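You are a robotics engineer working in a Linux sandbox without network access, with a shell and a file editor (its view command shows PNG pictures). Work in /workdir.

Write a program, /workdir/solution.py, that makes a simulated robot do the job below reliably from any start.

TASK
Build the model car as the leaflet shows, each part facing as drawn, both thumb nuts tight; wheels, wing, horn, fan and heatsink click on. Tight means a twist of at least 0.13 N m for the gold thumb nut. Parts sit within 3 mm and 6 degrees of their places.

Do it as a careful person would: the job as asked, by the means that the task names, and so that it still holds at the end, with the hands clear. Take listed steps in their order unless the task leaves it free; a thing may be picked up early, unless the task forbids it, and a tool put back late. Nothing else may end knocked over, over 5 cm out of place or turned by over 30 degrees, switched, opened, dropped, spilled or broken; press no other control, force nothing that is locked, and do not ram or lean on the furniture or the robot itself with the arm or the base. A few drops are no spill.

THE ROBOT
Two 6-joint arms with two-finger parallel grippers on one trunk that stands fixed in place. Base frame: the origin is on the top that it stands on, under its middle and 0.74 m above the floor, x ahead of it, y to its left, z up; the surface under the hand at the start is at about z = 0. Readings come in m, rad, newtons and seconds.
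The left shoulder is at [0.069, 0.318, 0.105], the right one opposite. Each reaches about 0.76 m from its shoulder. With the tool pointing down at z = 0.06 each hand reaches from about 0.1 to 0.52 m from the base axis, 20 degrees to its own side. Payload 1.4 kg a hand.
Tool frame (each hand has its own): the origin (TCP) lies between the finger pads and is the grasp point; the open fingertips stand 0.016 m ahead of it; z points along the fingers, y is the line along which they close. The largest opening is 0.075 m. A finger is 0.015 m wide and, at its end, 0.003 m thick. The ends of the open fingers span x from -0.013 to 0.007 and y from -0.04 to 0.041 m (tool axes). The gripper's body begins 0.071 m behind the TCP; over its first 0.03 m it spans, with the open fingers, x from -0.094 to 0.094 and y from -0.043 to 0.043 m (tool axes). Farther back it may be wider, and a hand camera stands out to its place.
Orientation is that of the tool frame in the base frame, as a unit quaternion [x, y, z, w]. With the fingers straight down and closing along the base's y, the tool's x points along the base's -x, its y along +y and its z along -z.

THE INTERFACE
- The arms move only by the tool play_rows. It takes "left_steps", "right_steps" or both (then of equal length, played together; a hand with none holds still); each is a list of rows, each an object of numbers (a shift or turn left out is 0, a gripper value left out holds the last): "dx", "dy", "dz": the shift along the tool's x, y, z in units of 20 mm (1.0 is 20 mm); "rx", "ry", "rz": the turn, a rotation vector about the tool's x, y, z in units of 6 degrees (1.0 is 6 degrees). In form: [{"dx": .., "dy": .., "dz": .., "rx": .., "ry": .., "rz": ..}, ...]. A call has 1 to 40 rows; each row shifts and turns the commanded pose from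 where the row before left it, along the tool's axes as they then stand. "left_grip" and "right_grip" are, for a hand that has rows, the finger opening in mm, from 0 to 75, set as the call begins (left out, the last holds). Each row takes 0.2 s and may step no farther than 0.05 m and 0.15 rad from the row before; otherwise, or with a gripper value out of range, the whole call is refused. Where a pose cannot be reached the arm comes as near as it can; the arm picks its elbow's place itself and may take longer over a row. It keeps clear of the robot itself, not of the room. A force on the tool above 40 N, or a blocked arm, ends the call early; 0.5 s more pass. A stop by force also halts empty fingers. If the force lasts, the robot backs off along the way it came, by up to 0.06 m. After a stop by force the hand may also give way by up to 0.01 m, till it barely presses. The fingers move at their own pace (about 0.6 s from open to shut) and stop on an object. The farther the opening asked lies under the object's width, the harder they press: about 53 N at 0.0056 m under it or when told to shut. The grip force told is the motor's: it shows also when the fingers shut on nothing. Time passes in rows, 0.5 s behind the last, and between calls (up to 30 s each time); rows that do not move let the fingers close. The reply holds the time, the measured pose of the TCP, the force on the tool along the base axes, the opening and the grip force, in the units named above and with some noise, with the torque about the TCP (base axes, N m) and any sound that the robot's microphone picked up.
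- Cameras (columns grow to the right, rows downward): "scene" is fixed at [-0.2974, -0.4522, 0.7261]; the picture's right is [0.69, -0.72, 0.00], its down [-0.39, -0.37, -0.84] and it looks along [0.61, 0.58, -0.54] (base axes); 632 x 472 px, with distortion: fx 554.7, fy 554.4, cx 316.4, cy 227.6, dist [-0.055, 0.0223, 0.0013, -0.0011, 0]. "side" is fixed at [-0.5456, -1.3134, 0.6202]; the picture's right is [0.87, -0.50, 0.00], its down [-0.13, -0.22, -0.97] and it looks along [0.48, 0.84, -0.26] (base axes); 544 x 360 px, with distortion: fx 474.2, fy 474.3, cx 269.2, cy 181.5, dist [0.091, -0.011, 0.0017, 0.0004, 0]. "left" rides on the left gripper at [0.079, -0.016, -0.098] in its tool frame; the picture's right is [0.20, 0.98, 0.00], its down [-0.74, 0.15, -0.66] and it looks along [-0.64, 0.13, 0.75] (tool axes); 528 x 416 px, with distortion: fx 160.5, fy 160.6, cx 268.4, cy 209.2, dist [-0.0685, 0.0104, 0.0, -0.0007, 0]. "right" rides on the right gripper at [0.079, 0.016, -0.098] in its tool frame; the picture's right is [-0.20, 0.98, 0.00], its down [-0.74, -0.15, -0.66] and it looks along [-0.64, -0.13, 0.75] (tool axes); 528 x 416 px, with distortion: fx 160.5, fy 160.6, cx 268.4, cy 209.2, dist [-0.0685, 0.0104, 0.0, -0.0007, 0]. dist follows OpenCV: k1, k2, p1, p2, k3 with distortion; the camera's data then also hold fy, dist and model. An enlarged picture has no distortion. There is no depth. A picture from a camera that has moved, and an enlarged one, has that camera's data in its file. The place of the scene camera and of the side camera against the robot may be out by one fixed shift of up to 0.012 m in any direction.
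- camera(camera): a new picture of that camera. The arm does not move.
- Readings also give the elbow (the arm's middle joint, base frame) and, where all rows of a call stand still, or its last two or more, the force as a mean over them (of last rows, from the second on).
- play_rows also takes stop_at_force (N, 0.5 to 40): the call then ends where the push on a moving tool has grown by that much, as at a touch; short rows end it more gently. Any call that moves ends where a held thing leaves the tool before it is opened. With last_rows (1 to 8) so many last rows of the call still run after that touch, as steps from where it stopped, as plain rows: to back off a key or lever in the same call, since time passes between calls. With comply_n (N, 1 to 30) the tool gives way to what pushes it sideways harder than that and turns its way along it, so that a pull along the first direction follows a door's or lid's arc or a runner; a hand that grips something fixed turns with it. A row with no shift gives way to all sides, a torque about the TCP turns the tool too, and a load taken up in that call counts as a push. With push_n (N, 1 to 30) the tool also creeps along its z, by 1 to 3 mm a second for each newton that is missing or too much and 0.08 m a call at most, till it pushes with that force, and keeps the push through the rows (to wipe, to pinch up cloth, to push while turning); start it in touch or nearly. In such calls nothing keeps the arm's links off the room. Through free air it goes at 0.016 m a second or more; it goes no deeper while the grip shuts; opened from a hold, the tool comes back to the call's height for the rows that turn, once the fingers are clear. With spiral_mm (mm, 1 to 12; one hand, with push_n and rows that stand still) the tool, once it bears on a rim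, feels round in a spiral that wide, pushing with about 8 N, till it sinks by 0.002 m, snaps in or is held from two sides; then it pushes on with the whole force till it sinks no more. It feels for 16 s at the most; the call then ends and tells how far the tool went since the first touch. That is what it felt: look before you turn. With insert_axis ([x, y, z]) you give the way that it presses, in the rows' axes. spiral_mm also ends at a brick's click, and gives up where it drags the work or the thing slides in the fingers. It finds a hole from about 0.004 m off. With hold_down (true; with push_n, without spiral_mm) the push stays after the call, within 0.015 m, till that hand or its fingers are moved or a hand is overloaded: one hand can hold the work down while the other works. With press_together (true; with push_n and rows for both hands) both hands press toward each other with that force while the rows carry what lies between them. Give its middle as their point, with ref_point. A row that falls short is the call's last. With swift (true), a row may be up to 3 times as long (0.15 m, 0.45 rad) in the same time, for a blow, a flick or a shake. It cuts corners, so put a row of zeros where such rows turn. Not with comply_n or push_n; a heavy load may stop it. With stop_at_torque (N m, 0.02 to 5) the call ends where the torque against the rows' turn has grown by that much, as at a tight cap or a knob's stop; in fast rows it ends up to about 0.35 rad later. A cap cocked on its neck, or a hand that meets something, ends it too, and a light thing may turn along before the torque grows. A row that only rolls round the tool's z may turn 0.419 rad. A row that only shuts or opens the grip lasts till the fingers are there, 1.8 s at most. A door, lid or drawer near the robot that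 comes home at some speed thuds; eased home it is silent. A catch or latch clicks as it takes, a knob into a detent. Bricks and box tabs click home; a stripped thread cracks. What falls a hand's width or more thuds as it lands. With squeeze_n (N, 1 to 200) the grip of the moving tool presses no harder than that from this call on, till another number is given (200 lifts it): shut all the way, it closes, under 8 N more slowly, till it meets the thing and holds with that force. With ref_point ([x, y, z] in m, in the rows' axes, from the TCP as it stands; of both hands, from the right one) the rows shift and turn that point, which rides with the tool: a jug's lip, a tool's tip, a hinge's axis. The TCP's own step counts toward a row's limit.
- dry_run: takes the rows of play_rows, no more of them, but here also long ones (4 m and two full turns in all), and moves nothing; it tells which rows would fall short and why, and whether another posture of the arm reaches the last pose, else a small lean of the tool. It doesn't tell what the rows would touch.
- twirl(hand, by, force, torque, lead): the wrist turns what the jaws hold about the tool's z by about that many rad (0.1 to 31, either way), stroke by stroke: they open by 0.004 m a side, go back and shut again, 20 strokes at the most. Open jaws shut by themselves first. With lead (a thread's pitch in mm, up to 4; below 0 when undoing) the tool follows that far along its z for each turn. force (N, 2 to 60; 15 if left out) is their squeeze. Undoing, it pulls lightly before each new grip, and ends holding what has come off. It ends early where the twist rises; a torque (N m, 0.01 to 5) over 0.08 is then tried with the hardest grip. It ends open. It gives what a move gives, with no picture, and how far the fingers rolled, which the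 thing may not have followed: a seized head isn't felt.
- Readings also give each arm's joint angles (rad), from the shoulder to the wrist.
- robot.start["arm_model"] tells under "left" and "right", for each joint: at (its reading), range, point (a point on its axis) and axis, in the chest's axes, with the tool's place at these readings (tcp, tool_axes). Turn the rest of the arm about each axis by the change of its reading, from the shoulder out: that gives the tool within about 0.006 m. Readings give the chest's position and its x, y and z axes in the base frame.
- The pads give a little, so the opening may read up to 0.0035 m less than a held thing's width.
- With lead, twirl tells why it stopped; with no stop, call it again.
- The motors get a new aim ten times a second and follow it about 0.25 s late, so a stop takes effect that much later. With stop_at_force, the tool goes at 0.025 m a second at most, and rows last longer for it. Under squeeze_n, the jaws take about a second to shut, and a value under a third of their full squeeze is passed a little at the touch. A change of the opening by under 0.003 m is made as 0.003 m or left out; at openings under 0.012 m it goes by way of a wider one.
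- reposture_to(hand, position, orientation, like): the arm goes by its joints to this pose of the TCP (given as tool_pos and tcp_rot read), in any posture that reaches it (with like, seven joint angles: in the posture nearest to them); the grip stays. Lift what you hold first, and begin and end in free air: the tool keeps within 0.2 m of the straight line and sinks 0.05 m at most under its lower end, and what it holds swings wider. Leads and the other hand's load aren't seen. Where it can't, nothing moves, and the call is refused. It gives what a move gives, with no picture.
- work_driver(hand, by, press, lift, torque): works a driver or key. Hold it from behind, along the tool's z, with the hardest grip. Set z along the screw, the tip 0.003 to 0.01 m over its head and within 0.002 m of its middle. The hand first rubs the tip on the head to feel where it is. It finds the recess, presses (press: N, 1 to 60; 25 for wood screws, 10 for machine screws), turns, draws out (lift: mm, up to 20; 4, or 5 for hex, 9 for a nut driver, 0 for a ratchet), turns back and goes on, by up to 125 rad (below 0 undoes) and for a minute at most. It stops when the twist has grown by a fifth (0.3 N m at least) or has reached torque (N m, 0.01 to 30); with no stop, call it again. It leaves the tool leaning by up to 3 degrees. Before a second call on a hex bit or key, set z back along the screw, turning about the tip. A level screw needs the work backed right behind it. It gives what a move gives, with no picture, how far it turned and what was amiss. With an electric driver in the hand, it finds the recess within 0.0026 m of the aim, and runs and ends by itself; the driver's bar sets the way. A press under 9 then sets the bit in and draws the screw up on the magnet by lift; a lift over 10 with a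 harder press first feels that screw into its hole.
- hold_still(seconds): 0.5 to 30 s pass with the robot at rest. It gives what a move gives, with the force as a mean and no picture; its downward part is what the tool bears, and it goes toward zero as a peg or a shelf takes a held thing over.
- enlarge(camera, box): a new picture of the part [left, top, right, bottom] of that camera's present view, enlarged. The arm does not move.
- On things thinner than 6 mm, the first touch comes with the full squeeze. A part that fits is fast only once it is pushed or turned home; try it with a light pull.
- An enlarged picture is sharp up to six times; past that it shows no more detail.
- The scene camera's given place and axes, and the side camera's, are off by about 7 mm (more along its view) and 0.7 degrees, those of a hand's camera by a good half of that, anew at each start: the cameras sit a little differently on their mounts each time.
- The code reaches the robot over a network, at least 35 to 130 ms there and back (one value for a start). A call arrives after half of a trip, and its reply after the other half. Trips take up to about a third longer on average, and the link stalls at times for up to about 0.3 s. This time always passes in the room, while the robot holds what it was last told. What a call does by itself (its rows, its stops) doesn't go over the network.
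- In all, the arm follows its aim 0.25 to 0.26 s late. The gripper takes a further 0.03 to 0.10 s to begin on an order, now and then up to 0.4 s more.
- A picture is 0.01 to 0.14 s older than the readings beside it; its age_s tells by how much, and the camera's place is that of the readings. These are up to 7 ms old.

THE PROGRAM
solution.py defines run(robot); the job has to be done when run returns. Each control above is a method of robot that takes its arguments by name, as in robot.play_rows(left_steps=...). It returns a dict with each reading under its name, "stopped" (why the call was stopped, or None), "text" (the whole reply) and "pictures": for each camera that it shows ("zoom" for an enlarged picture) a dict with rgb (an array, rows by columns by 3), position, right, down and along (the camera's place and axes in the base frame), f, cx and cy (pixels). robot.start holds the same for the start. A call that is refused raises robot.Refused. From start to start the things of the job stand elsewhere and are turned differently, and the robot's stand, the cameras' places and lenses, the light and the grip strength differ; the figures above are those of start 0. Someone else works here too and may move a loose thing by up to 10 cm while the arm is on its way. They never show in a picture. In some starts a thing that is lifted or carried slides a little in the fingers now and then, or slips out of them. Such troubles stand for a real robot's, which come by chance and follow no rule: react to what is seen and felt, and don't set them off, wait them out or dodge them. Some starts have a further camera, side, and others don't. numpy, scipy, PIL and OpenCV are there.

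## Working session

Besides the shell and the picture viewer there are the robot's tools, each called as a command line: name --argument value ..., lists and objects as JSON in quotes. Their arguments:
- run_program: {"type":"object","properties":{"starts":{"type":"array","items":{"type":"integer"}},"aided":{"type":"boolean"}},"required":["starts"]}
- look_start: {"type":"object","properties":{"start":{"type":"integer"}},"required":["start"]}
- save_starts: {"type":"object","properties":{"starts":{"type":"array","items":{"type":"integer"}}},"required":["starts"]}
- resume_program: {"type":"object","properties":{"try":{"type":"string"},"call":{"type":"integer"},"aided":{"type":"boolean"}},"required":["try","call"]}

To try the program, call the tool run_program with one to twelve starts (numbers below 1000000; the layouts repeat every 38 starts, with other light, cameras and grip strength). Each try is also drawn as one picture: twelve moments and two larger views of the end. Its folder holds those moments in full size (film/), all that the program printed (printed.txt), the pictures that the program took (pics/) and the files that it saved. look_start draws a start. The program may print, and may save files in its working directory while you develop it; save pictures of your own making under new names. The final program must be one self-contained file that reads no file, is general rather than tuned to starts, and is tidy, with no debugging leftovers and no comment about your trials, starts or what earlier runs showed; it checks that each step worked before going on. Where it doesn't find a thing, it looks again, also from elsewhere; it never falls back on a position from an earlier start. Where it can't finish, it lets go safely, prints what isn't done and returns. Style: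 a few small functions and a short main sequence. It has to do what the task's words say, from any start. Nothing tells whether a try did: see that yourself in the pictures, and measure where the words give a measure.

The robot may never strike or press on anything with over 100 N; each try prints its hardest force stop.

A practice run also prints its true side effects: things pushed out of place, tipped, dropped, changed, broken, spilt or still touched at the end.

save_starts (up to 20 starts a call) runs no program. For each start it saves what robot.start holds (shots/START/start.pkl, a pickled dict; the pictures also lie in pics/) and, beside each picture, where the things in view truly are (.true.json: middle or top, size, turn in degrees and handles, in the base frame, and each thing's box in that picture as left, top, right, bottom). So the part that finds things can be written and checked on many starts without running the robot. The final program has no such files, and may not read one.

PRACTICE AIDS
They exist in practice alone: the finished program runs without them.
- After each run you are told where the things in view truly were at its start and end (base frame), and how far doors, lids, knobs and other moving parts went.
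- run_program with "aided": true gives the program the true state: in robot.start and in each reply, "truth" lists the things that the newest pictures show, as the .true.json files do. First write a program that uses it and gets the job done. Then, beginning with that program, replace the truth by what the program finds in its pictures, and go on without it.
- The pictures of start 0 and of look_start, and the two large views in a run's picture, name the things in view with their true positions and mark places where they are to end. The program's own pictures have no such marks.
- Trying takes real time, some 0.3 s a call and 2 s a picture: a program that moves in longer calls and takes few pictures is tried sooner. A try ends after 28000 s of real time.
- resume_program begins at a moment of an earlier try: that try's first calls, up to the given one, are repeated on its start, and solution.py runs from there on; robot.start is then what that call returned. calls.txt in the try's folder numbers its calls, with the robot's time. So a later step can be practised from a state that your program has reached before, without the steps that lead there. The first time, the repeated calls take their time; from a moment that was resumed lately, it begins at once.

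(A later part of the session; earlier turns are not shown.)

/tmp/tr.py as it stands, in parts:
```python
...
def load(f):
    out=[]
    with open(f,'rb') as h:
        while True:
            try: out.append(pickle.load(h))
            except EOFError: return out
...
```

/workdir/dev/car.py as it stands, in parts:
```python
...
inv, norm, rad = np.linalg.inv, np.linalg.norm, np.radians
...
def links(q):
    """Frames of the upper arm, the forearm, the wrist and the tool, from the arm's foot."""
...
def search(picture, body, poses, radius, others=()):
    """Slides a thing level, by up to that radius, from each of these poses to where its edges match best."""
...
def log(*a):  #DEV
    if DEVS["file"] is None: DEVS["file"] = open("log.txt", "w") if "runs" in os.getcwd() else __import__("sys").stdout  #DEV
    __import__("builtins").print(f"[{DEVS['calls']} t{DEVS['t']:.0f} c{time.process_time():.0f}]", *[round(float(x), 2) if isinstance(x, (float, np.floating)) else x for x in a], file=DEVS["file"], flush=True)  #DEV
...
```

```bash
cd /workdir; export OMP_NUM_THREADS=1; cat > /tmp/q3.py <<'E'
import sys,glob,pickle,re,numpy as np
sys.path.insert(0,'/workdir/dev')
from car import *
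h=open('runs/042_start79/trace.pkl','rb'); T=[]
while True:
    try: T.append(pickle.load(h))
    except Exception: break
np.set_printoptions(precision=1,suppress=True,linewidth=200)
ref=None
for d in T:
    if 1762<=d['call']<=1777 or 1857<=d['call']<=1870:
        if d['call'] in (1764,1858) or ref is None: ref=d['q']; print('ref',np.degrees(ref))
        print(d['call'],len(d['cmd']),'cmd',(d['cmd'][-1]-ref)*1000,'q',(d['q']-ref)*1000,'lag',(d['cmd'][-1]-d['q'])*1000,'tool',(links(d['q'])[3]-links(ref)[3])[:3,3])
A=[];En=[]
for f in glob.glob('runs/04[2-5]*/log.txt'):
    for l in open(f):
        m=re.search(r'(aligned|entering) \[(.*?)\]',l)
        if m: (A if m.group(1)=='aligned' else En).append(norm(np.array(m.group(2).split(),float)[:2]))
np.set_printoptions(precision=2)
print(len(A),np.percentile(A,[50,75,90,97]),np.percentile(En,[50,75,90,97]))
E
python3 /tmp/q3.py
```

```text
ref [ 32.2  47.1  55.3  47.3 -38.1 -44.3]
1762 1 cmd [-0.9  4.4 -9.   1.1 -3.8  1.2] q [0. 0. 0. 0. 0. 0.] lag [-0.9  4.4 -9.   1.1 -3.8  1.2] tool [0. 0. 0.]
ref [ 32.3  46.2  57.9  46.2 -38.1 -44.2]
1764 1 cmd [ 1.8 -7.4 -7.6 -1.6 -0.1  2.6] q [0. 0. 0. 0. 0. 0.] lag [ 1.8 -7.4 -7.6 -1.6 -0.1  2.6] tool [0. 0. 0.]
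1765 1 cmd [  3.5  -6.6 -17.5   2.4   0.1   2.9] q [ -0.8   0.2 -15.1   8.1  -1.4   1.3] lag [ 4.3 -6.8 -2.3 -5.7  1.5  1.5] tool [1.3 0.6 4.4]
1766 1 cmd [  4.8  -6.2 -13.8  -0.6   1.3   2.1] q [ 2.7  0.1 -8.9 -2.3  0.8  2.8] lag [ 2.1 -6.3 -4.8  1.7  0.4 -0.7] tool [1.  2.3 3.1]
1767 1 cmd [  3.8  -5.9 -15.5   4.7   0.5   0.6] q [ 1.8 -0.8 -7.   1.6  0.9  3. ] lag [ 1.9 -5.1 -8.5  3.1 -0.4 -2.4] tool [0.3 1.3 2.6]
1768 1 cmd [  3.1  -5.  -18.    5.6  -0.1  -0.6] q [ 2.2 -1.2 -5.2 -0.4  0.6  2.3] lag [  0.9  -3.7 -12.8   5.9  -0.7  -2.9] tool [0.2 1.5 2.4]
1769 1 cmd [  2.6  -4.1 -21.1   7.6  -0.3  -1. ] q [  2.5  -1.1 -15.2   3.4   0.7   2.6] lag [ 0.1 -2.9 -5.9  4.2 -1.  -3.6] tool [1.2 2.3 5.4]
1770 1 cmd [  2.2  -3.5 -16.2   6.4  -0.6  -1.5] q [  3.1  -0.5 -21.   10.1   1.    3.3] lag [-0.8 -3.   4.8 -3.7 -1.6 -4.7] tool [0.8 2.4 6.4]
1771 1 cmd [ 1.7 -3.6 -8.8  0.9 -0.9 -2.2] q [ 1.9  0.  -6.8  1.2  0.5  2. ] lag [-0.2 -3.6 -2.  -0.3 -1.4 -4.2] tool [0.3 1.4 2.1]
1772 1 cmd [  1.3  -4.  -13.5   3.3  -0.8  -1.9] q [ 1.3 -0.3 -7.5  2.   0.6  2.4] lag [ 0.1 -3.6 -6.   1.3 -1.4 -4.3] tool [0.5 1.1 2.5]
1773 2 cmd [  6.2 -24.4  22.3 -17.1   3.    7.5] q [ 3.8 -7.1 12.8 -6.3  0.4  1.8] lag [  2.4 -17.3   9.5 -10.8   2.6   5.6] tool [-2.4  0.9 -0.1]
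1774 1 cmd [  7.7 -30.5  24.5 -19.7   3.8   9.2] q [  5.6 -20.7  24.9 -18.    3.3   5.9] lag [ 2.1 -9.8 -0.5 -1.8  0.4  3.3] tool [-2.7  1.5  3.8]
1775 1 cmd [  7.5 -25.2  17.5 -13.4   2.2   7.6] q [  5.3 -18.9  25.5 -18.1   3.1   5.5] lag [ 2.2 -6.3 -8.   4.7 -0.9  2.1] tool [-2.7  1.3  2.7]
1776 1 cmd [  7.3 -22.8  12.2  -8.9   1.3   6.8] q [  5.2 -18.5  23.9 -16.9   3.1   5.4] lag [  2.2  -4.3 -11.6   8.   -1.8   1.4] tool [-2.6  1.3  2.9]
1777 4 cmd [ 12.5 -50.   67.2 -40.5   6.1  15. ] q [  7.4 -33.   54.8 -44.1   7.2   3.4] lag [  5.1 -17.   12.3   3.6  -1.1  11.6] tool [-3.3  1.5  2.1]
ref [  9.8  36.3  66.9  74.  -20.6 -77.8]
1858 2 cmd [ 0.4 -5.2 -6.2  6.6 -2.2 -0.4] q [0. 0. 0. 0. 0. 0.] lag [ 0.4 -5.2 -6.2  6.6 -2.2 -0.4] tool [0. 0. 0.]
1859 1 cmd [  1.5  -2.8 -15.    6.3  -1.7  -1.2] q [ -3.2   0.6 -17.9  10.4  -1.   -0.2] lag [ 4.7 -3.4  2.9 -4.1 -0.7 -1. ] tool [ 2.  -0.9  4.3]
1860 1 cmd [ 2.5 -1.5 -8.7 -1.2 -0.7 -1.6] q [ -1.3   0.6 -10.7   0.9   0.    0.7] lag [ 3.9 -2.1  2.  -2.1 -0.7 -2.3] tool [ 2.4 -0.2  2.5]
1861 1 cmd [ 3.3 -0.6 -9.3  0.1 -0.7 -2.5] q [ -1.4   0.2 -13.1   2.4  -0.9  -1.3] lag [ 4.6 -0.8  3.8 -2.2  0.2 -1.3] tool [2.7 0.  3.3]
1862 1 cmd [ 3.8  0.3 -8.   0.1 -0.1 -1.8] q [  0.1   3.8 -12.5   3.6   0.   -2.8] lag [ 3.6 -3.5  4.5 -3.5 -0.1  1. ] tool [2.1 0.4 1.6]
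1863 1 cmd [ 4.1 -1.6 -7.6 -0.8 -0.3 -0.2] q [ 1.6 -0.4 -0.5 -2.7  0.1 -1.3] lag [ 2.5 -1.2 -7.   1.8 -0.3  1.1] tool [0.7 0.8 0.3]
1864 1 cmd [  3.9  -0.  -15.6   2.9  -0.4  -0.2] q [ 0.9  2.9 -7.8  1.6  0.  -2.1] lag [ 3.  -2.9 -7.9  1.3 -0.5  1.9] tool [1.4 0.6 0.8]
1865 1 cmd [  3.8  -1.2 -16.2   2.6  -0.5   0.4] q [ 0.7  2.9 -9.9  1.7  0.  -2.3] lag [ 3.1 -4.1 -6.3  0.9 -0.6  2.7] tool [1.9 0.6 1.3]
1866 1 cmd [  3.6  -2.  -15.1   2.3  -0.6   1. ] q [  1.4   1.1 -17.8   4.9  -1.   -3.6] lag [ 2.2 -3.1  2.7 -2.7  0.4  4.5] tool [3.  1.3 4.1]
1867 3 cmd [  2.3 -21.6  20.4 -13.9   0.5   3.5] q [  1.6 -12.2  18.6 -15.    0.1   1.8] lag [ 0.7 -9.4  1.8  1.1  0.5  1.8] tool [-0.7  0.6  0.3]
1868 1 cmd [  4.  -22.2  17.1  -8.2   0.1   1.8] q [  2.5 -14.2  18.3 -13.3   0.    2.5] lag [ 1.5 -8.  -1.2  5.1  0.1 -0.7] tool [-1.1  0.9  1.2]
1869 1 cmd [  4.6 -21.2  15.   -5.4  -0.1   0. ] q [  3.1 -14.1  19.3 -12.6   0.1   3.2] lag [ 1.5 -7.1 -4.3  7.3 -0.2 -3.2] tool [-1.6  1.1  0.9]
1870 1 cmd [  4.5 -20.6  12.9  -3.9  -0.3  -1.7] q [  3.  -14.6  19.7 -12.5  -0.9  -1.9] lag [ 1.5 -6.  -6.9  8.7  0.6  0.3] tool [-1.5  1.2  1. ]
148 [0.4  0.59 1.   1.84] [0.53 0.73 1.29 2.33]
```

```bash
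cd /workdir; export OMP_NUM_THREADS=1; cat > dev/t22.py <<'E'
import pickle,numpy as np,collections
C=pickle.load(open('/tmp/cands0.pkl','rb'))+pickle.load(open('/tmp/cands1.pkl','rb'))
def label(c):
    if c['lab'] and c['lab'][0]<9 and c['lab'][1]<12: return 'T'
    if c['lab'] and c['lab'][0]<25: return 'near'
    if c['other'] and c['other'][0]<45 and c['other'][1]!=c['name']: return 'other'
    return 'F' if c['lab'] else '?'
def polar(rgb):
    t=np.log(rgb+0.06); u,v=t[...,0]-t[...,1],t[...,2]-t[...,1]
    return np.degrees(np.arctan2(v,u)),np.hypot(u,v),rgb.max(-1)
if __name__=='__main__':
    np.set_printoptions(precision=2,suppress=True,linewidth=200)
    print(collections.Counter((c['name'],label(c)) for c in C))
    D=collections.defaultdict(list)
    for c in C:
        if label(c)=='T' and c['share']>.35:
            for p in set(c['paints']):
                m=c['paints']==p
                if m.sum()>12:
                    a,s,v=polar(c['rgb'][m]); D[c['name'],p].append((np.median(a),np.median(s),np.median(v),m.mean()))
    for k,v in sorted(D.items()):
        v=np.array(v); print(k[0],k[1],len(v),'ang',np.percentile(v[:,0],[2,50,98]).round(),'chroma',np.percentile(v[:,1],[2,15,50,98]),'val',np.percentile(v[:,2],[2,50,98]),'part',np.median(v[:,3]).round(2))
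E
python3 dev/t22.py
```

```text
Counter({('motor', 'F'): 182, ('motor', 'other'): 144, ('fan', 'F'): 102, ('fan', 'other'): 69, ('bumper', 'F'): 62, ('bumper', 'other'): 56, ('heatsink', 'near'): 55, ('receiver', 'T'): 53, ('horn', 'T'): 41, ('fan', 'T'): 41, ('servo', 'F'): 38, ('heatsink', 'T'): 37, ('thumb nut', 'T'): 35, ('battery', 'T'): 35, ('servo', 'T'): 32, ('speed controller', 'T'): 31, ('bumper', 'T'): 25, ('receiver', 'F'): 24, ('wing', 'T'): 22, ('horn', 'near'): 22, ('servo', 'other'): 22, ('speed controller', 'near'): 20, ('motor', 'T'): 19, ('receiver', 'other'): 18, ('servo', 'near'): 17, ('receiver', '?'): 16, ('bumper', 'near'): 14, ('fan', '?'): 14, ('battery', 'F'): 13, ('wing', 'near'): 12, ('wing', 'F'): 12, ('thumb nut', 'other'): 9, ('thumb nut', 'F'): 8, ('fan', 'near'): 7, ('heatsink', '?'): 6, ('receiver', 'near'): 5, ('motor', 'near'): 4, ('servo', '?'): 4, ('battery', 'other'): 3, ('horn', '?'): 3, ('heatsink', 'F'): 2, ('speed controller', 'F'): 2, ('battery', 'near'): 1})
battery black 35 ang [-39.  79. 111.] chroma [0.06 0.06 0.08 0.11] val [0.19 0.28 0.46] part 0.59
battery orange 35 ang [-42. -35. -29.] chroma [0.55 0.63 0.69 0.82] val [0.44 0.85 1.06] part 0.41
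bumper any 25 ang [-40.  -1. 109.] chroma [0.05 0.06 0.09 0.21] val [0.09 0.23 0.33] part 0.06
bumper foam 25 ang [-28.  80. 110.] chroma [0.03 0.04 0.07 0.12] val [0.24 0.42 0.5 ] part 0.94
fan black 41 ang [-48.  -1.  68.] chroma [0.04 0.05 0.08 0.13] val [0.15 0.22 0.27] part 0.61
fan rotor 41 ang [-37. -27. -18.] chroma [0.28 0.38 0.48 0.59] val [0.13 0.23 0.36] part 0.39
heatsink blue 37 ang [113. 136. 143.] chroma [0.76 0.89 0.97 1.12] val [0.27 0.55 0.79] part 1.0
horn any 41 ang [52. 58. 63.] chroma [0.84 0.98 1.24 1.56] val [0.23 0.29 0.44] part 0.08
horn purple 41 ang [50. 57. 62.] chroma [0.93 0.96 0.98 1.05] val [0.52 0.65 0.9 ] part 0.92
motor black 12 ang [-47.   9. 123.] chroma [0.04 0.04 0.07 0.12] val [0.1  0.21 0.42] part 0.05
motor gold 14 ang [-71. -70. -66.] chroma [0.6  0.61 0.72 0.87] val [0.42 0.58 0.86] part 0.04
motor steel 14 ang [-56. -28.  73.] chroma [0.03 0.04 0.06 0.07] val [0.51 0.61 0.69] part 0.9
receiver yellow 53 ang [-81. -79. -74.] chroma [0.6  0.89 1.07 1.3 ] val [0.37 0.97 1.19] part 1.0
servo black 32 ang [-45. -19.  67.] chroma [0.04 0.05 0.06 0.13] val [0.19 0.25 0.43] part 0.72
servo gold 30 ang [-76. -71. -67.] chroma [0.59 0.76 0.81 1.05] val [0.35 0.47 0.82] part 0.04
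servo red 32 ang [-1.  3.  8.] chroma [0.7  0.86 1.28 1.68] val [0.48 0.65 0.73] part 0.24
speed controller green 28 ang [-149. -146. -139.] chroma [0.62 0.66 0.69 0.84] val [0.33 0.54 0.69] part 1.0
thumb nut any 33 ang [-72. -64. -45.] chroma [0.57 0.91 1.06 1.33] val [0.11 0.28 0.56] part 0.05
thumb nut gold 34 ang [-74. -72. -67.] chroma [0.61 0.76 0.91 1.2 ] val [0.39 0.72 1.02] part 0.95
wing lime 22 ang [-97. -94. -91.] chroma [0.64 0.89 0.98 1.25] val [0.4  0.78 0.91] part 0.99
```

```bash
cd /workdir; export OMP_NUM_THREADS=1; cat > dev/t23.py <<'E'
from t22 import *
import sys
np.set_printoptions(precision=2,suppress=True,linewidth=200)
HUES = dict(red=(-14, 22), orange=(-54, -10), yellow=(-88, -56), lime=(-116, -85), green=(-175, -116), blue=(100, 165), purple=(30, 90))
TINTS = dict(black="dark", foam="grey", steel="dull", gold="yellow", rotor="orange", **{name: name for name in HUES})
MARKS = dict(rotor=0.35)
def tints(rgb):
    hue,chroma,value=polar(rgb)
    m={n:(chroma>0.33)&(hue>a)&(hue<b) for n,(a,b) in HUES.items()}
    for n,(a,b) in dict(dark=(0,0.46),grey=(0.17,0.62),dull=(0.36,0.9)).items(): m[n]=(chroma<0.28)&(value>a)&(value<b)
    return m
def like(c):
    paints=c['paints']; masks=tints(c['rgb'])
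    proper = {paint: masks[TINTS[paint]][paints == paint] for paint in TINTS if (paints == paint).sum() > 8}
    least = min((hits.mean() / MARKS.get(paint, 0.4) for paint, hits in proper.items() if len(hits) > 0.02 * len(paints)), default=1)
    plain = np.concatenate([hits for paint, hits in proper.items() if paint not in MARKS] + [[0.5]])
    return plain.mean() * min(1, least) * min(1, 0.4 + c['shown'])
for name in sorted({c['name'] for c in C}):
    best=collections.defaultdict(dict)
    for c in C:
        if c['name']==name:
            c['new']=c['share']*like(c); c['o']=c['share']*c['old']
            for key in 'new','o':
                if key not in best[c['f']] or best[c['f']][key][key]<c[key]: best[c['f']][key]=c
    print(name)
    for key in 'o','new':
        G=collections.defaultdict(list)
        for f,b in best.items(): G[label(b[key])].append(b[key][key])
        print('  ',key,'T',len(G['T']),np.sort(G['T'])[:6],'med',np.median(G['T']).round(2),'| near',np.sort(G['near'])[::-1][:3],'| F',np.sort(G['F']+G['other'])[::-1][:4],'?',np.sort(G['?'])[::-1][:2])
    for f,b in best.items():
        c=b['new']
        if label(c) in('F','other','near') and c['new']>.27: print('      ',f[14:],label(c),np.array(c['lab']),c['other'][1],round(c['new'],2),'share',round(c['share'],2),'shown',round(c['shown'],2),'far',round(c['far']))
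E
cd dev; python3 t23.py
```

```text
battery
   o T 12 [0.37 0.58 0.58 0.61 0.62 0.62] med 0.64 | near [] | F [0.34 0.12 0.03 0.03] ? []
   new T 12 [0.44 0.58 0.59 0.62 0.62 0.65] med 0.65 | near [] | F [0.35 0.09 0.03 0.02] ? []
       045_start119/v012_orange_battery_0.63.pkl F [31.17 89.96] battery 0.35 share 0.5 shown 0.58 far 310
bumper
   o T 13 [0.53 0.62 0.63 0.64 0.68 0.72] med 0.72 | near [0.32 0.28 0.26] | F [0.29 0.27 0.24 0.22] ? []
   new T 13 [0.53 0.58 0.59 0.62 0.68 0.69] med 0.72 | near [0.32 0.28 0.25] | F [0.27 0.23 0.23 0.23] ? []
       044_start106/v060_grey_bumper_0.74.pkl near [14.    1.33] bumper 0.28 share 0.32 shown 1.0 far 324
       044_start80/v059_grey_bumper_0.78.pkl near [  6.7  151.79] bumper 0.32 share 0.35 shown 1.0 far 327
fan
   o T 15 [0.59 0.68 0.7  0.7  0.71 0.71] med 0.73 | near [0.11] | F [0.27 0.25 0.22 0.21] ? [0.73 0.65]
   new T 15 [0.61 0.68 0.7  0.7  0.71 0.71] med 0.72 | near [0.08] | F [0.27 0.22 0.22 0.19] ? [0.72 0.7 ]
       044_start93/v020_dark_fan_0.20.pkl F [243.54  11.65] wing 0.27 share 0.35 shown 0.41 far 240
heatsink
   o T 19 [0.24 0.24 0.43 0.45 0.51 0.53] med 0.7 | near [0.39 0.36 0.36] | F [0.01] ? [0.83 0.48]
   new T 19 [0.23 0.25 0.41 0.47 0.49 0.5 ] med 0.7 | near [0.37 0.34 0.33] | F [0.] ? [0.81 0.46]
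       044_start109/v072_blue_heatsink_0.19.pkl near [ 3.26 85.65] heatsink 0.33 share 0.45 shown 0.85 far 288
       044_start109/v089_blue_heatsink_0.36.pkl near [11.45 89.41] heatsink 0.37 share 0.53 shown 0.82 far 212
       044_start106/v098_blue_heatsink_0.26.pkl near [ 2.26 89.5 ] heatsink 0.28 share 0.4 shown 0.88 far 206
       044_start106/v105_blue_heatsink_0.29.pkl near [ 5.1  89.09] heatsink 0.34 share 0.44 shown 0.58 far 300
       044_start106/v083_blue_heatsink_0.21.pkl near [ 3.8 82.7] heatsink 0.32 share 0.4 shown 0.94 far 204
       044_start80/v015_blue_heatsink_0.27.pkl near [ 2.85 89.33] heatsink 0.33 share 0.45 shown 0.47 far 303
horn
   o T 18 [0.41 0.47 0.48 0.5  0.51 0.53] med 0.57 | near [0.38 0.33 0.29] | F [] ? [0.06 0.03]
   new T 18 [0.43 0.48 0.48 0.51 0.52 0.54] med 0.58 | near [0.41 0.34 0.3 ] | F [] ? [0.06 0.03]
       042_start79/v101_purple_horn_0.52.pkl near [ 5.42 32.93] horn 0.41 share 0.45 shown 0.55 far 311
       042_start82/v017_purple_horn_0.61.pkl near [ 18.21 155.07] horn 0.34 share 0.44 shown 0.91 far 244
       045_start116/v049_purple_horn_0.52.pkl near [ 11.81 158.37] horn 0.3 share 0.31 shown 0.98 far 180
motor
   o T 11 [0.16 0.26 0.34 0.34 0.39 0.41] med 0.41 | near [0.07] | F [0.39 0.37 0.36 0.35] ? []
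   new T 11 [0.14 0.2  0.3  0.32 0.34 0.35] med 0.35 | near [0.12] | F [0.32 0.27 0.26 0.25] ? []
       042_start97/v049_grey_bumper_0.01.pkl other [469.25 165.03] servo 0.27 share 0.47 shown 0.73 far 228
       042_start97/v047_grey_bumper_0.01.pkl other [466.8  162.06] servo 0.32 share 0.52 shown 0.76 far 228
receiver
   o T 20 [0.42 0.45 0.46 0.48 0.53 0.53] med 0.58 | near [0.35] | F [0.22 0.18 0.16 0.14] ? [0.31 0.29]
   new T 20 [0.44 0.46 0.46 0.48 0.53 0.54] med 0.58 | near [0.35] | F [0.18 0.14 0.14 0.14] ? [0.31 0.29]
       045_start132/v195_yellow_motor_0.00.pkl near [ 3.64 41.26] receiver 0.35 share 0.45 shown 0.77 far 264
servo
   o T 17 [0.07 0.4  0.46 0.48 0.53 0.57] med 0.58 | near [] | F [0.18 0.09 0.   0.  ] ? [0.44 0.  ]
   new T 17 [0.07 0.41 0.47 0.54 0.55 0.57] med 0.6 | near [] | F [0.19 0.13 0.   0.  ] ? [0.44 0.  ]
speed controller
   o T 16 [0.28 0.39 0.41 0.45 0.47 0.5 ] med 0.54 | near [0.36 0.23] | F [0.] ? []
   new T 16 [0.32 0.4  0.47 0.5  0.5  0.54] med 0.6 | near [0.39 0.23] | F [0.] ? []
       045_start122/v062_green_speed_controller_0.53.pkl near [ 1.41 89.19] speed controller 0.39 share 0.45 shown 0.99 far 221
thumb nut
   o T 35 [0.2  0.29 0.35 0.39 0.4  0.43] med 0.54 | near [] | F [0.6  0.43 0.3  0.28] ? []
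   new T 35 [0.18 0.29 0.35 0.39 0.4  0.43] med 0.54 | near [] | F [0.6  0.42 0.3  0.29] ? []
       044_start109/v058_yellow_thumb_nut_0.20.pkl F [240.84   3.92] horn 0.3 share 0.48 shown 0.36 far 193
       044_start109/v069_yellow_thumb_nut_0.35.pkl F [243.44   2.82] horn 0.28 share 0.32 shown 0.74 far 246
       044_start109/v064_yellow_thumb_nut_0.13.pkl F [242.58   1.29] horn 0.29 share 0.37 shown 0.56 far 257
       044_start98/v063_yellow_thumb_nut_0.39.pkl F [120.59   0.29] horn 0.42 share 0.46 shown 0.88 far 291
       045_start127/v042_yellow_thumb_nut_0.63.pkl F [109.5    0.34] thumb nut 0.6 share 0.61 shown 0.99 far 295
       045_start130/v014_yellow_thumb_nut_0.67.pkl other [64.08  2.31] receiver 0.28 share 0.29 shown 1.0 far 269
wing
   o T 12 [0.42 0.42 0.43 0.55 0.57 0.58] med 0.58 | near [] | F [0.26 0.15 0.12 0.12] ? []
   new T 12 [0.43 0.43 0.44 0.55 0.58 0.58] med 0.58 | near [] | F [0.27 0.15 0.12 0.11] ? []
```

```bash
cd /workdir/dev; export OMP_NUM_THREADS=1; cat > t24.py <<'E'
from t22 import *
exec(open('t23.py').read().split("for name in sorted")[0])
M=[c for c in C if c['name']=='motor']
def row(c):
    m=tints(c['rgb']); P=c['paints']; a,s,v=polar(c['rgb'])
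    st=P=='steel'
    return f"{label(c):5} {c['f'][14:32]} sh {c['share']:.2f} shown {c['shown']:.2f} far {c['far']:.0f} like {like(c):.2f} "+' '.join(f"{p}:{(P==p).sum()}/{m[TINTS[p]][P==p].mean():.2f}" for p in ('gold','black','steel') if (P==p).any())+f" steel {np.percentile(v[st],[10,50,90])}"
seen=set()
for c in sorted([c for c in M if label(c)=='T'],key=lambda c:-c['share']):
    if c['f'] not in seen: print(row(c)); seen.add(c['f'])
for c in sorted([c for c in M if label(c) in('F','other')],key=lambda c:-c['share']*like(c))[:16]: print(row(c),c['other'][1] if label(c)=='other' else '')
E
python3 t24.py
```

```text
T     042_start79/v035_y sh 0.54 shown 1.00 far 228 like 0.97 gold:56/0.89 black:6/0.83 steel:703/0.98 steel [0.44 0.51 0.62]
T     045_start118/v019_ sh 0.54 shown 1.00 far 192 like 0.73 gold:32/0.84 black:41/0.95 steel:719/0.71 steel [0.52 0.66 1.39]
T     044_start81/v013_y sh 0.52 shown 1.00 far 297 like 0.97 gold:100/0.91 black:21/0.81 steel:890/0.99 steel [0.48 0.53 0.69]
T     045_start119/v013_ sh 0.52 shown 1.00 far 267 like 0.97 gold:94/0.88 black:15/0.73 steel:906/0.99 steel [0.47 0.52 0.69]
T     045_start118/v013_ sh 0.50 shown 1.00 far 192 like 0.74 gold:32/0.88 black:41/1.00 steel:717/0.71 steel [0.54 0.67 1.38]
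T     044_start91/v013_y sh 0.46 shown 1.00 far 288 like 0.77 gold:20/0.75 black:112/0.91 steel:500/0.74 steel [0.58 0.66 1.28]
T     044_start80/v013_y sh 0.45 shown 1.00 far 197 like 0.67 gold:27/0.85 black:15/0.73 steel:738/0.67 steel [0.58 0.69 1.53]
T     045_start115/v020_ sh 0.44 shown 1.00 far 302 like 0.72 gold:55/0.85 black:157/0.97 steel:547/0.64 steel [0.44 0.55 1.37]
T     045_start123/v014_ sh 0.36 shown 1.00 far 247 like 0.95 gold:27/0.78 black:243/0.99 steel:679/0.95 steel [0.48 0.55 0.61]
T     042_start97/v018_d sh 0.29 shown 1.00 far 196 like 0.68 gold:55/0.82 black:136/0.93 steel:693/0.62 steel [0.48 0.6  1.54]
T     045_start114/v016_ sh 0.25 shown 1.00 far 193 like 0.58 gold:60/0.65 black:17/1.00 steel:818/0.56 steel [0.36 0.63 1.38]
other 042_start97/v047_g sh 0.52 shown 0.76 far 228 like 0.61 black:353/0.59 steel:415/0.62 steel [0.21 0.5  0.69] servo
other 042_start97/v047_g sh 0.52 shown 0.73 far 230 like 0.57 black:363/0.59 steel:367/0.56 steel [0.2  0.41 0.68] servo
other 042_start97/v049_g sh 0.47 shown 0.73 far 228 like 0.58 black:358/0.58 steel:387/0.59 steel [0.2  0.47 0.68] servo
other 042_start97/v049_g sh 0.47 shown 0.73 far 229 like 0.57 black:365/0.58 steel:373/0.57 steel [0.19 0.44 0.66] servo
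other 042_start97/v046_g sh 0.47 shown 0.74 far 229 like 0.56 black:364/0.56 steel:378/0.56 steel [0.2  0.42 0.67] servo
F     044_start93/v027_d sh 0.40 shown 0.30 far 260 like 0.62 black:200/0.94 steel:55/0.69 steel [0.22 0.43 0.81] 
other 042_start97/v046_g sh 0.42 shown 0.73 far 228 like 0.58 black:365/0.58 steel:374/0.57 steel [0.2  0.46 0.66] servo
other 044_start80/v059_g sh 0.32 shown 1.00 far 289 like 0.76 gold:17/0.00 black:356/0.61 steel:482/0.89 steel [0.43 0.61 0.78] bumper
F     042_start79/v054_g sh 0.35 shown 0.75 far 245 like 0.63 black:372/0.91 steel:343/0.38 steel [0.19 0.35 0.81] 
F     045_start123/v060_ sh 0.22 shown 0.97 far 312 like 0.94 black:329/0.98 steel:392/0.91 steel [0.38 0.63 0.77] 
F     045_start119/v249_ sh 0.39 shown 0.18 far 254 like 0.52 black:69/0.90 steel:79/0.91 steel [0.38 0.48 0.54] 
other 044_start91/v034_g sh 0.27 shown 1.00 far 193 like 0.73 gold:77/1.00 black:4/0.00 steel:678/0.70 steel [0.68 0.82 0.98] receiver
F     045_start128/v079_ sh 0.35 shown 0.35 far 248 like 0.56 black:207/0.89 steel:114/0.48 steel [0.11 0.38 0.76] 
other 044_start83/v033_d sh 0.30 shown 0.84 far 285 like 0.62 gold:87/0.95 black:22/0.55 steel:573/0.58 steel [0.42 0.64 1.11] thumb nut
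other 044_start91/v034_g sh 0.28 shown 1.00 far 192 like 0.67 gold:72/0.94 black:6/0.00 steel:660/0.64 steel [0.7  0.83 0.98] receiver
F     045_start116/v076_ sh 0.26 shown 0.94 far 328 like 0.72 black:385/0.80 steel:486/0.66 steel [0.3  0.4  0.48] 
```

```bash
cd /workdir/dev; export OMP_NUM_THREADS=1; sed -i 's/    return m$/    m["dull"]|=(chroma<0.28)\&(value>1.15); return m/; s/return plain.mean() \*/return plain.mean()**2 */; s/0.02 \* len/0.015 * len/' t23.py; python3 t23.py | grep -v "   o T" | cut -c1-150 | grep -v heatsink_ ; python3 t24.py | cut -c1-75 | head -16
```

```text
battery
   new T 12 [0.24 0.46 0.49 0.5  0.5  0.51] med 0.52 | near [] | F [0.24 0.04 0.01 0.01] ? []
bumper
   new T 13 [0.51 0.52 0.53 0.62 0.63 0.64] med 0.66 | near [0.28 0.24 0.24] | F [0.22 0.2  0.17 0.17] ? []
       044_start80/v059_grey_bumper_0.78.pkl near [  6.7  151.79] bumper 0.28 share 0.35 shown 1.0 far 327
fan
   new T 15 [0.53 0.67 0.67 0.67 0.68 0.68] med 0.69 | near [0.04] | F [0.27 0.18 0.17 0.15] ? [0.7  0.67]
heatsink
   new T 19 [0.15 0.15 0.32 0.37 0.4  0.45] med 0.66 | near [0.31 0.27 0.27] | F [0.] ? [0.73 0.44]
horn
   new T 18 [0.42 0.48 0.48 0.49 0.51 0.52] med 0.57 | near [0.39 0.28 0.26] | F [] ? [0.02 0.01]
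       042_start79/v101_purple_horn_0.52.pkl near [ 5.42 32.93] horn 0.39 share 0.45 shown 0.55 far 311
       045_start116/v049_purple_horn_0.52.pkl near [ 11.81 158.37] horn 0.28 share 0.31 shown 0.98 far 180
motor
   new T 11 [0.15 0.22 0.32 0.36 0.36 0.36] med 0.36 | near [0.07] | F [0.22 0.19 0.19 0.18] ? []
receiver
   new T 20 [0.37 0.42 0.44 0.46 0.48 0.5 ] med 0.54 | near [0.28] | F [0.1  0.1  0.09 0.08] ? [0.25 0.25]
       045_start132/v195_yellow_motor_0.00.pkl near [ 3.64 41.26] receiver 0.28 share 0.45 shown 0.77 far 264
servo
   new T 17 [0.03 0.34 0.38 0.4  0.49 0.5 ] med 0.53 | near [] | F [0.15 0.08 0.   0.  ] ? [0.35 0.  ]
speed controller
   new T 16 [0.29 0.38 0.43 0.44 0.48 0.52] med 0.59 | near [0.34 0.22] | F [0.] ? []
       045_start122/v062_green_speed_controller_0.53.pkl near [ 1.41 89.19] speed controller 0.34 share 0.45 shown 0.99 far 221
thumb nut
   new T 35 [0.09 0.27 0.35 0.38 0.39 0.4 ] med 0.52 | near [] | F [0.59 0.39 0.28 0.25] ? []
       044_start98/v063_yellow_thumb_nut_0.39.pkl F [120.59   0.29] horn 0.39 share 0.46 shown 0.88 far 291
       045_start127/v042_yellow_thumb_nut_0.63.pkl F [109.5    0.34] thumb nut 0.59 share 0.61 shown 0.99 far 295
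       045_start130/v014_yellow_thumb_nut_0.67.pkl other [64.08  2.31] receiver 0.28 share 0.29 shown 1.0 far 269
wing
   new T 12 [0.43 0.43 0.43 0.55 0.55 0.57] med 0.57 | near [] | F [0.15 0.1  0.06 0.04] ? []
T     042_start79/v035_y sh 0.54 shown 1.00 far 228 like 0.95 gold:56/0.89 
T     045_start118/v019_ sh 0.54 shown 1.00 far 192 like 0.82 gold:32/0.84 
T     044_start81/v013_y sh 0.52 shown 1.00 far 297 like 0.96 gold:100/0.91
T     045_start119/v013_ sh 0.52 shown 1.00 far 267 like 0.95 gold:94/0.88 
T     045_start118/v013_ sh 0.50 shown 1.00 far 192 like 0.82 gold:32/0.88 
T     044_start91/v013_y sh 0.46 shown 1.00 far 288 like 0.79 gold:20/0.75 
T     044_start80/v013_y sh 0.45 shown 1.00 far 197 like 0.81 gold:27/0.85 
T     045_start115/v020_ sh 0.44 shown 1.00 far 302 like 0.82 gold:55/0.85 
T     045_start123/v014_ sh 0.36 shown 1.00 far 247 like 0.91 gold:27/0.78 
T     042_start97/v018_d sh 0.29 shown 1.00 far 196 like 0.73 gold:55/0.82 
T     045_start114/v016_ sh 0.25 shown 1.00 far 193 like 0.59 gold:60/0.65 
F     044_start93/v027_d sh 0.40 shown 0.30 far 260 like 0.56 black:200/0.9
F     045_start123/v060_ sh 0.22 shown 0.97 far 312 like 0.89 black:329/0.9
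other 042_start97/v047_g sh 0.52 shown 0.76 far 228 like 0.37 black:353/0.5
F     045_start119/v249_ sh 0.39 shown 0.18 far 254 like 0.47 black:69/0.90
other 042_start97/v047_g sh 0.52 shown 0.73 far 230 like 0.33 black:363/0.5
```

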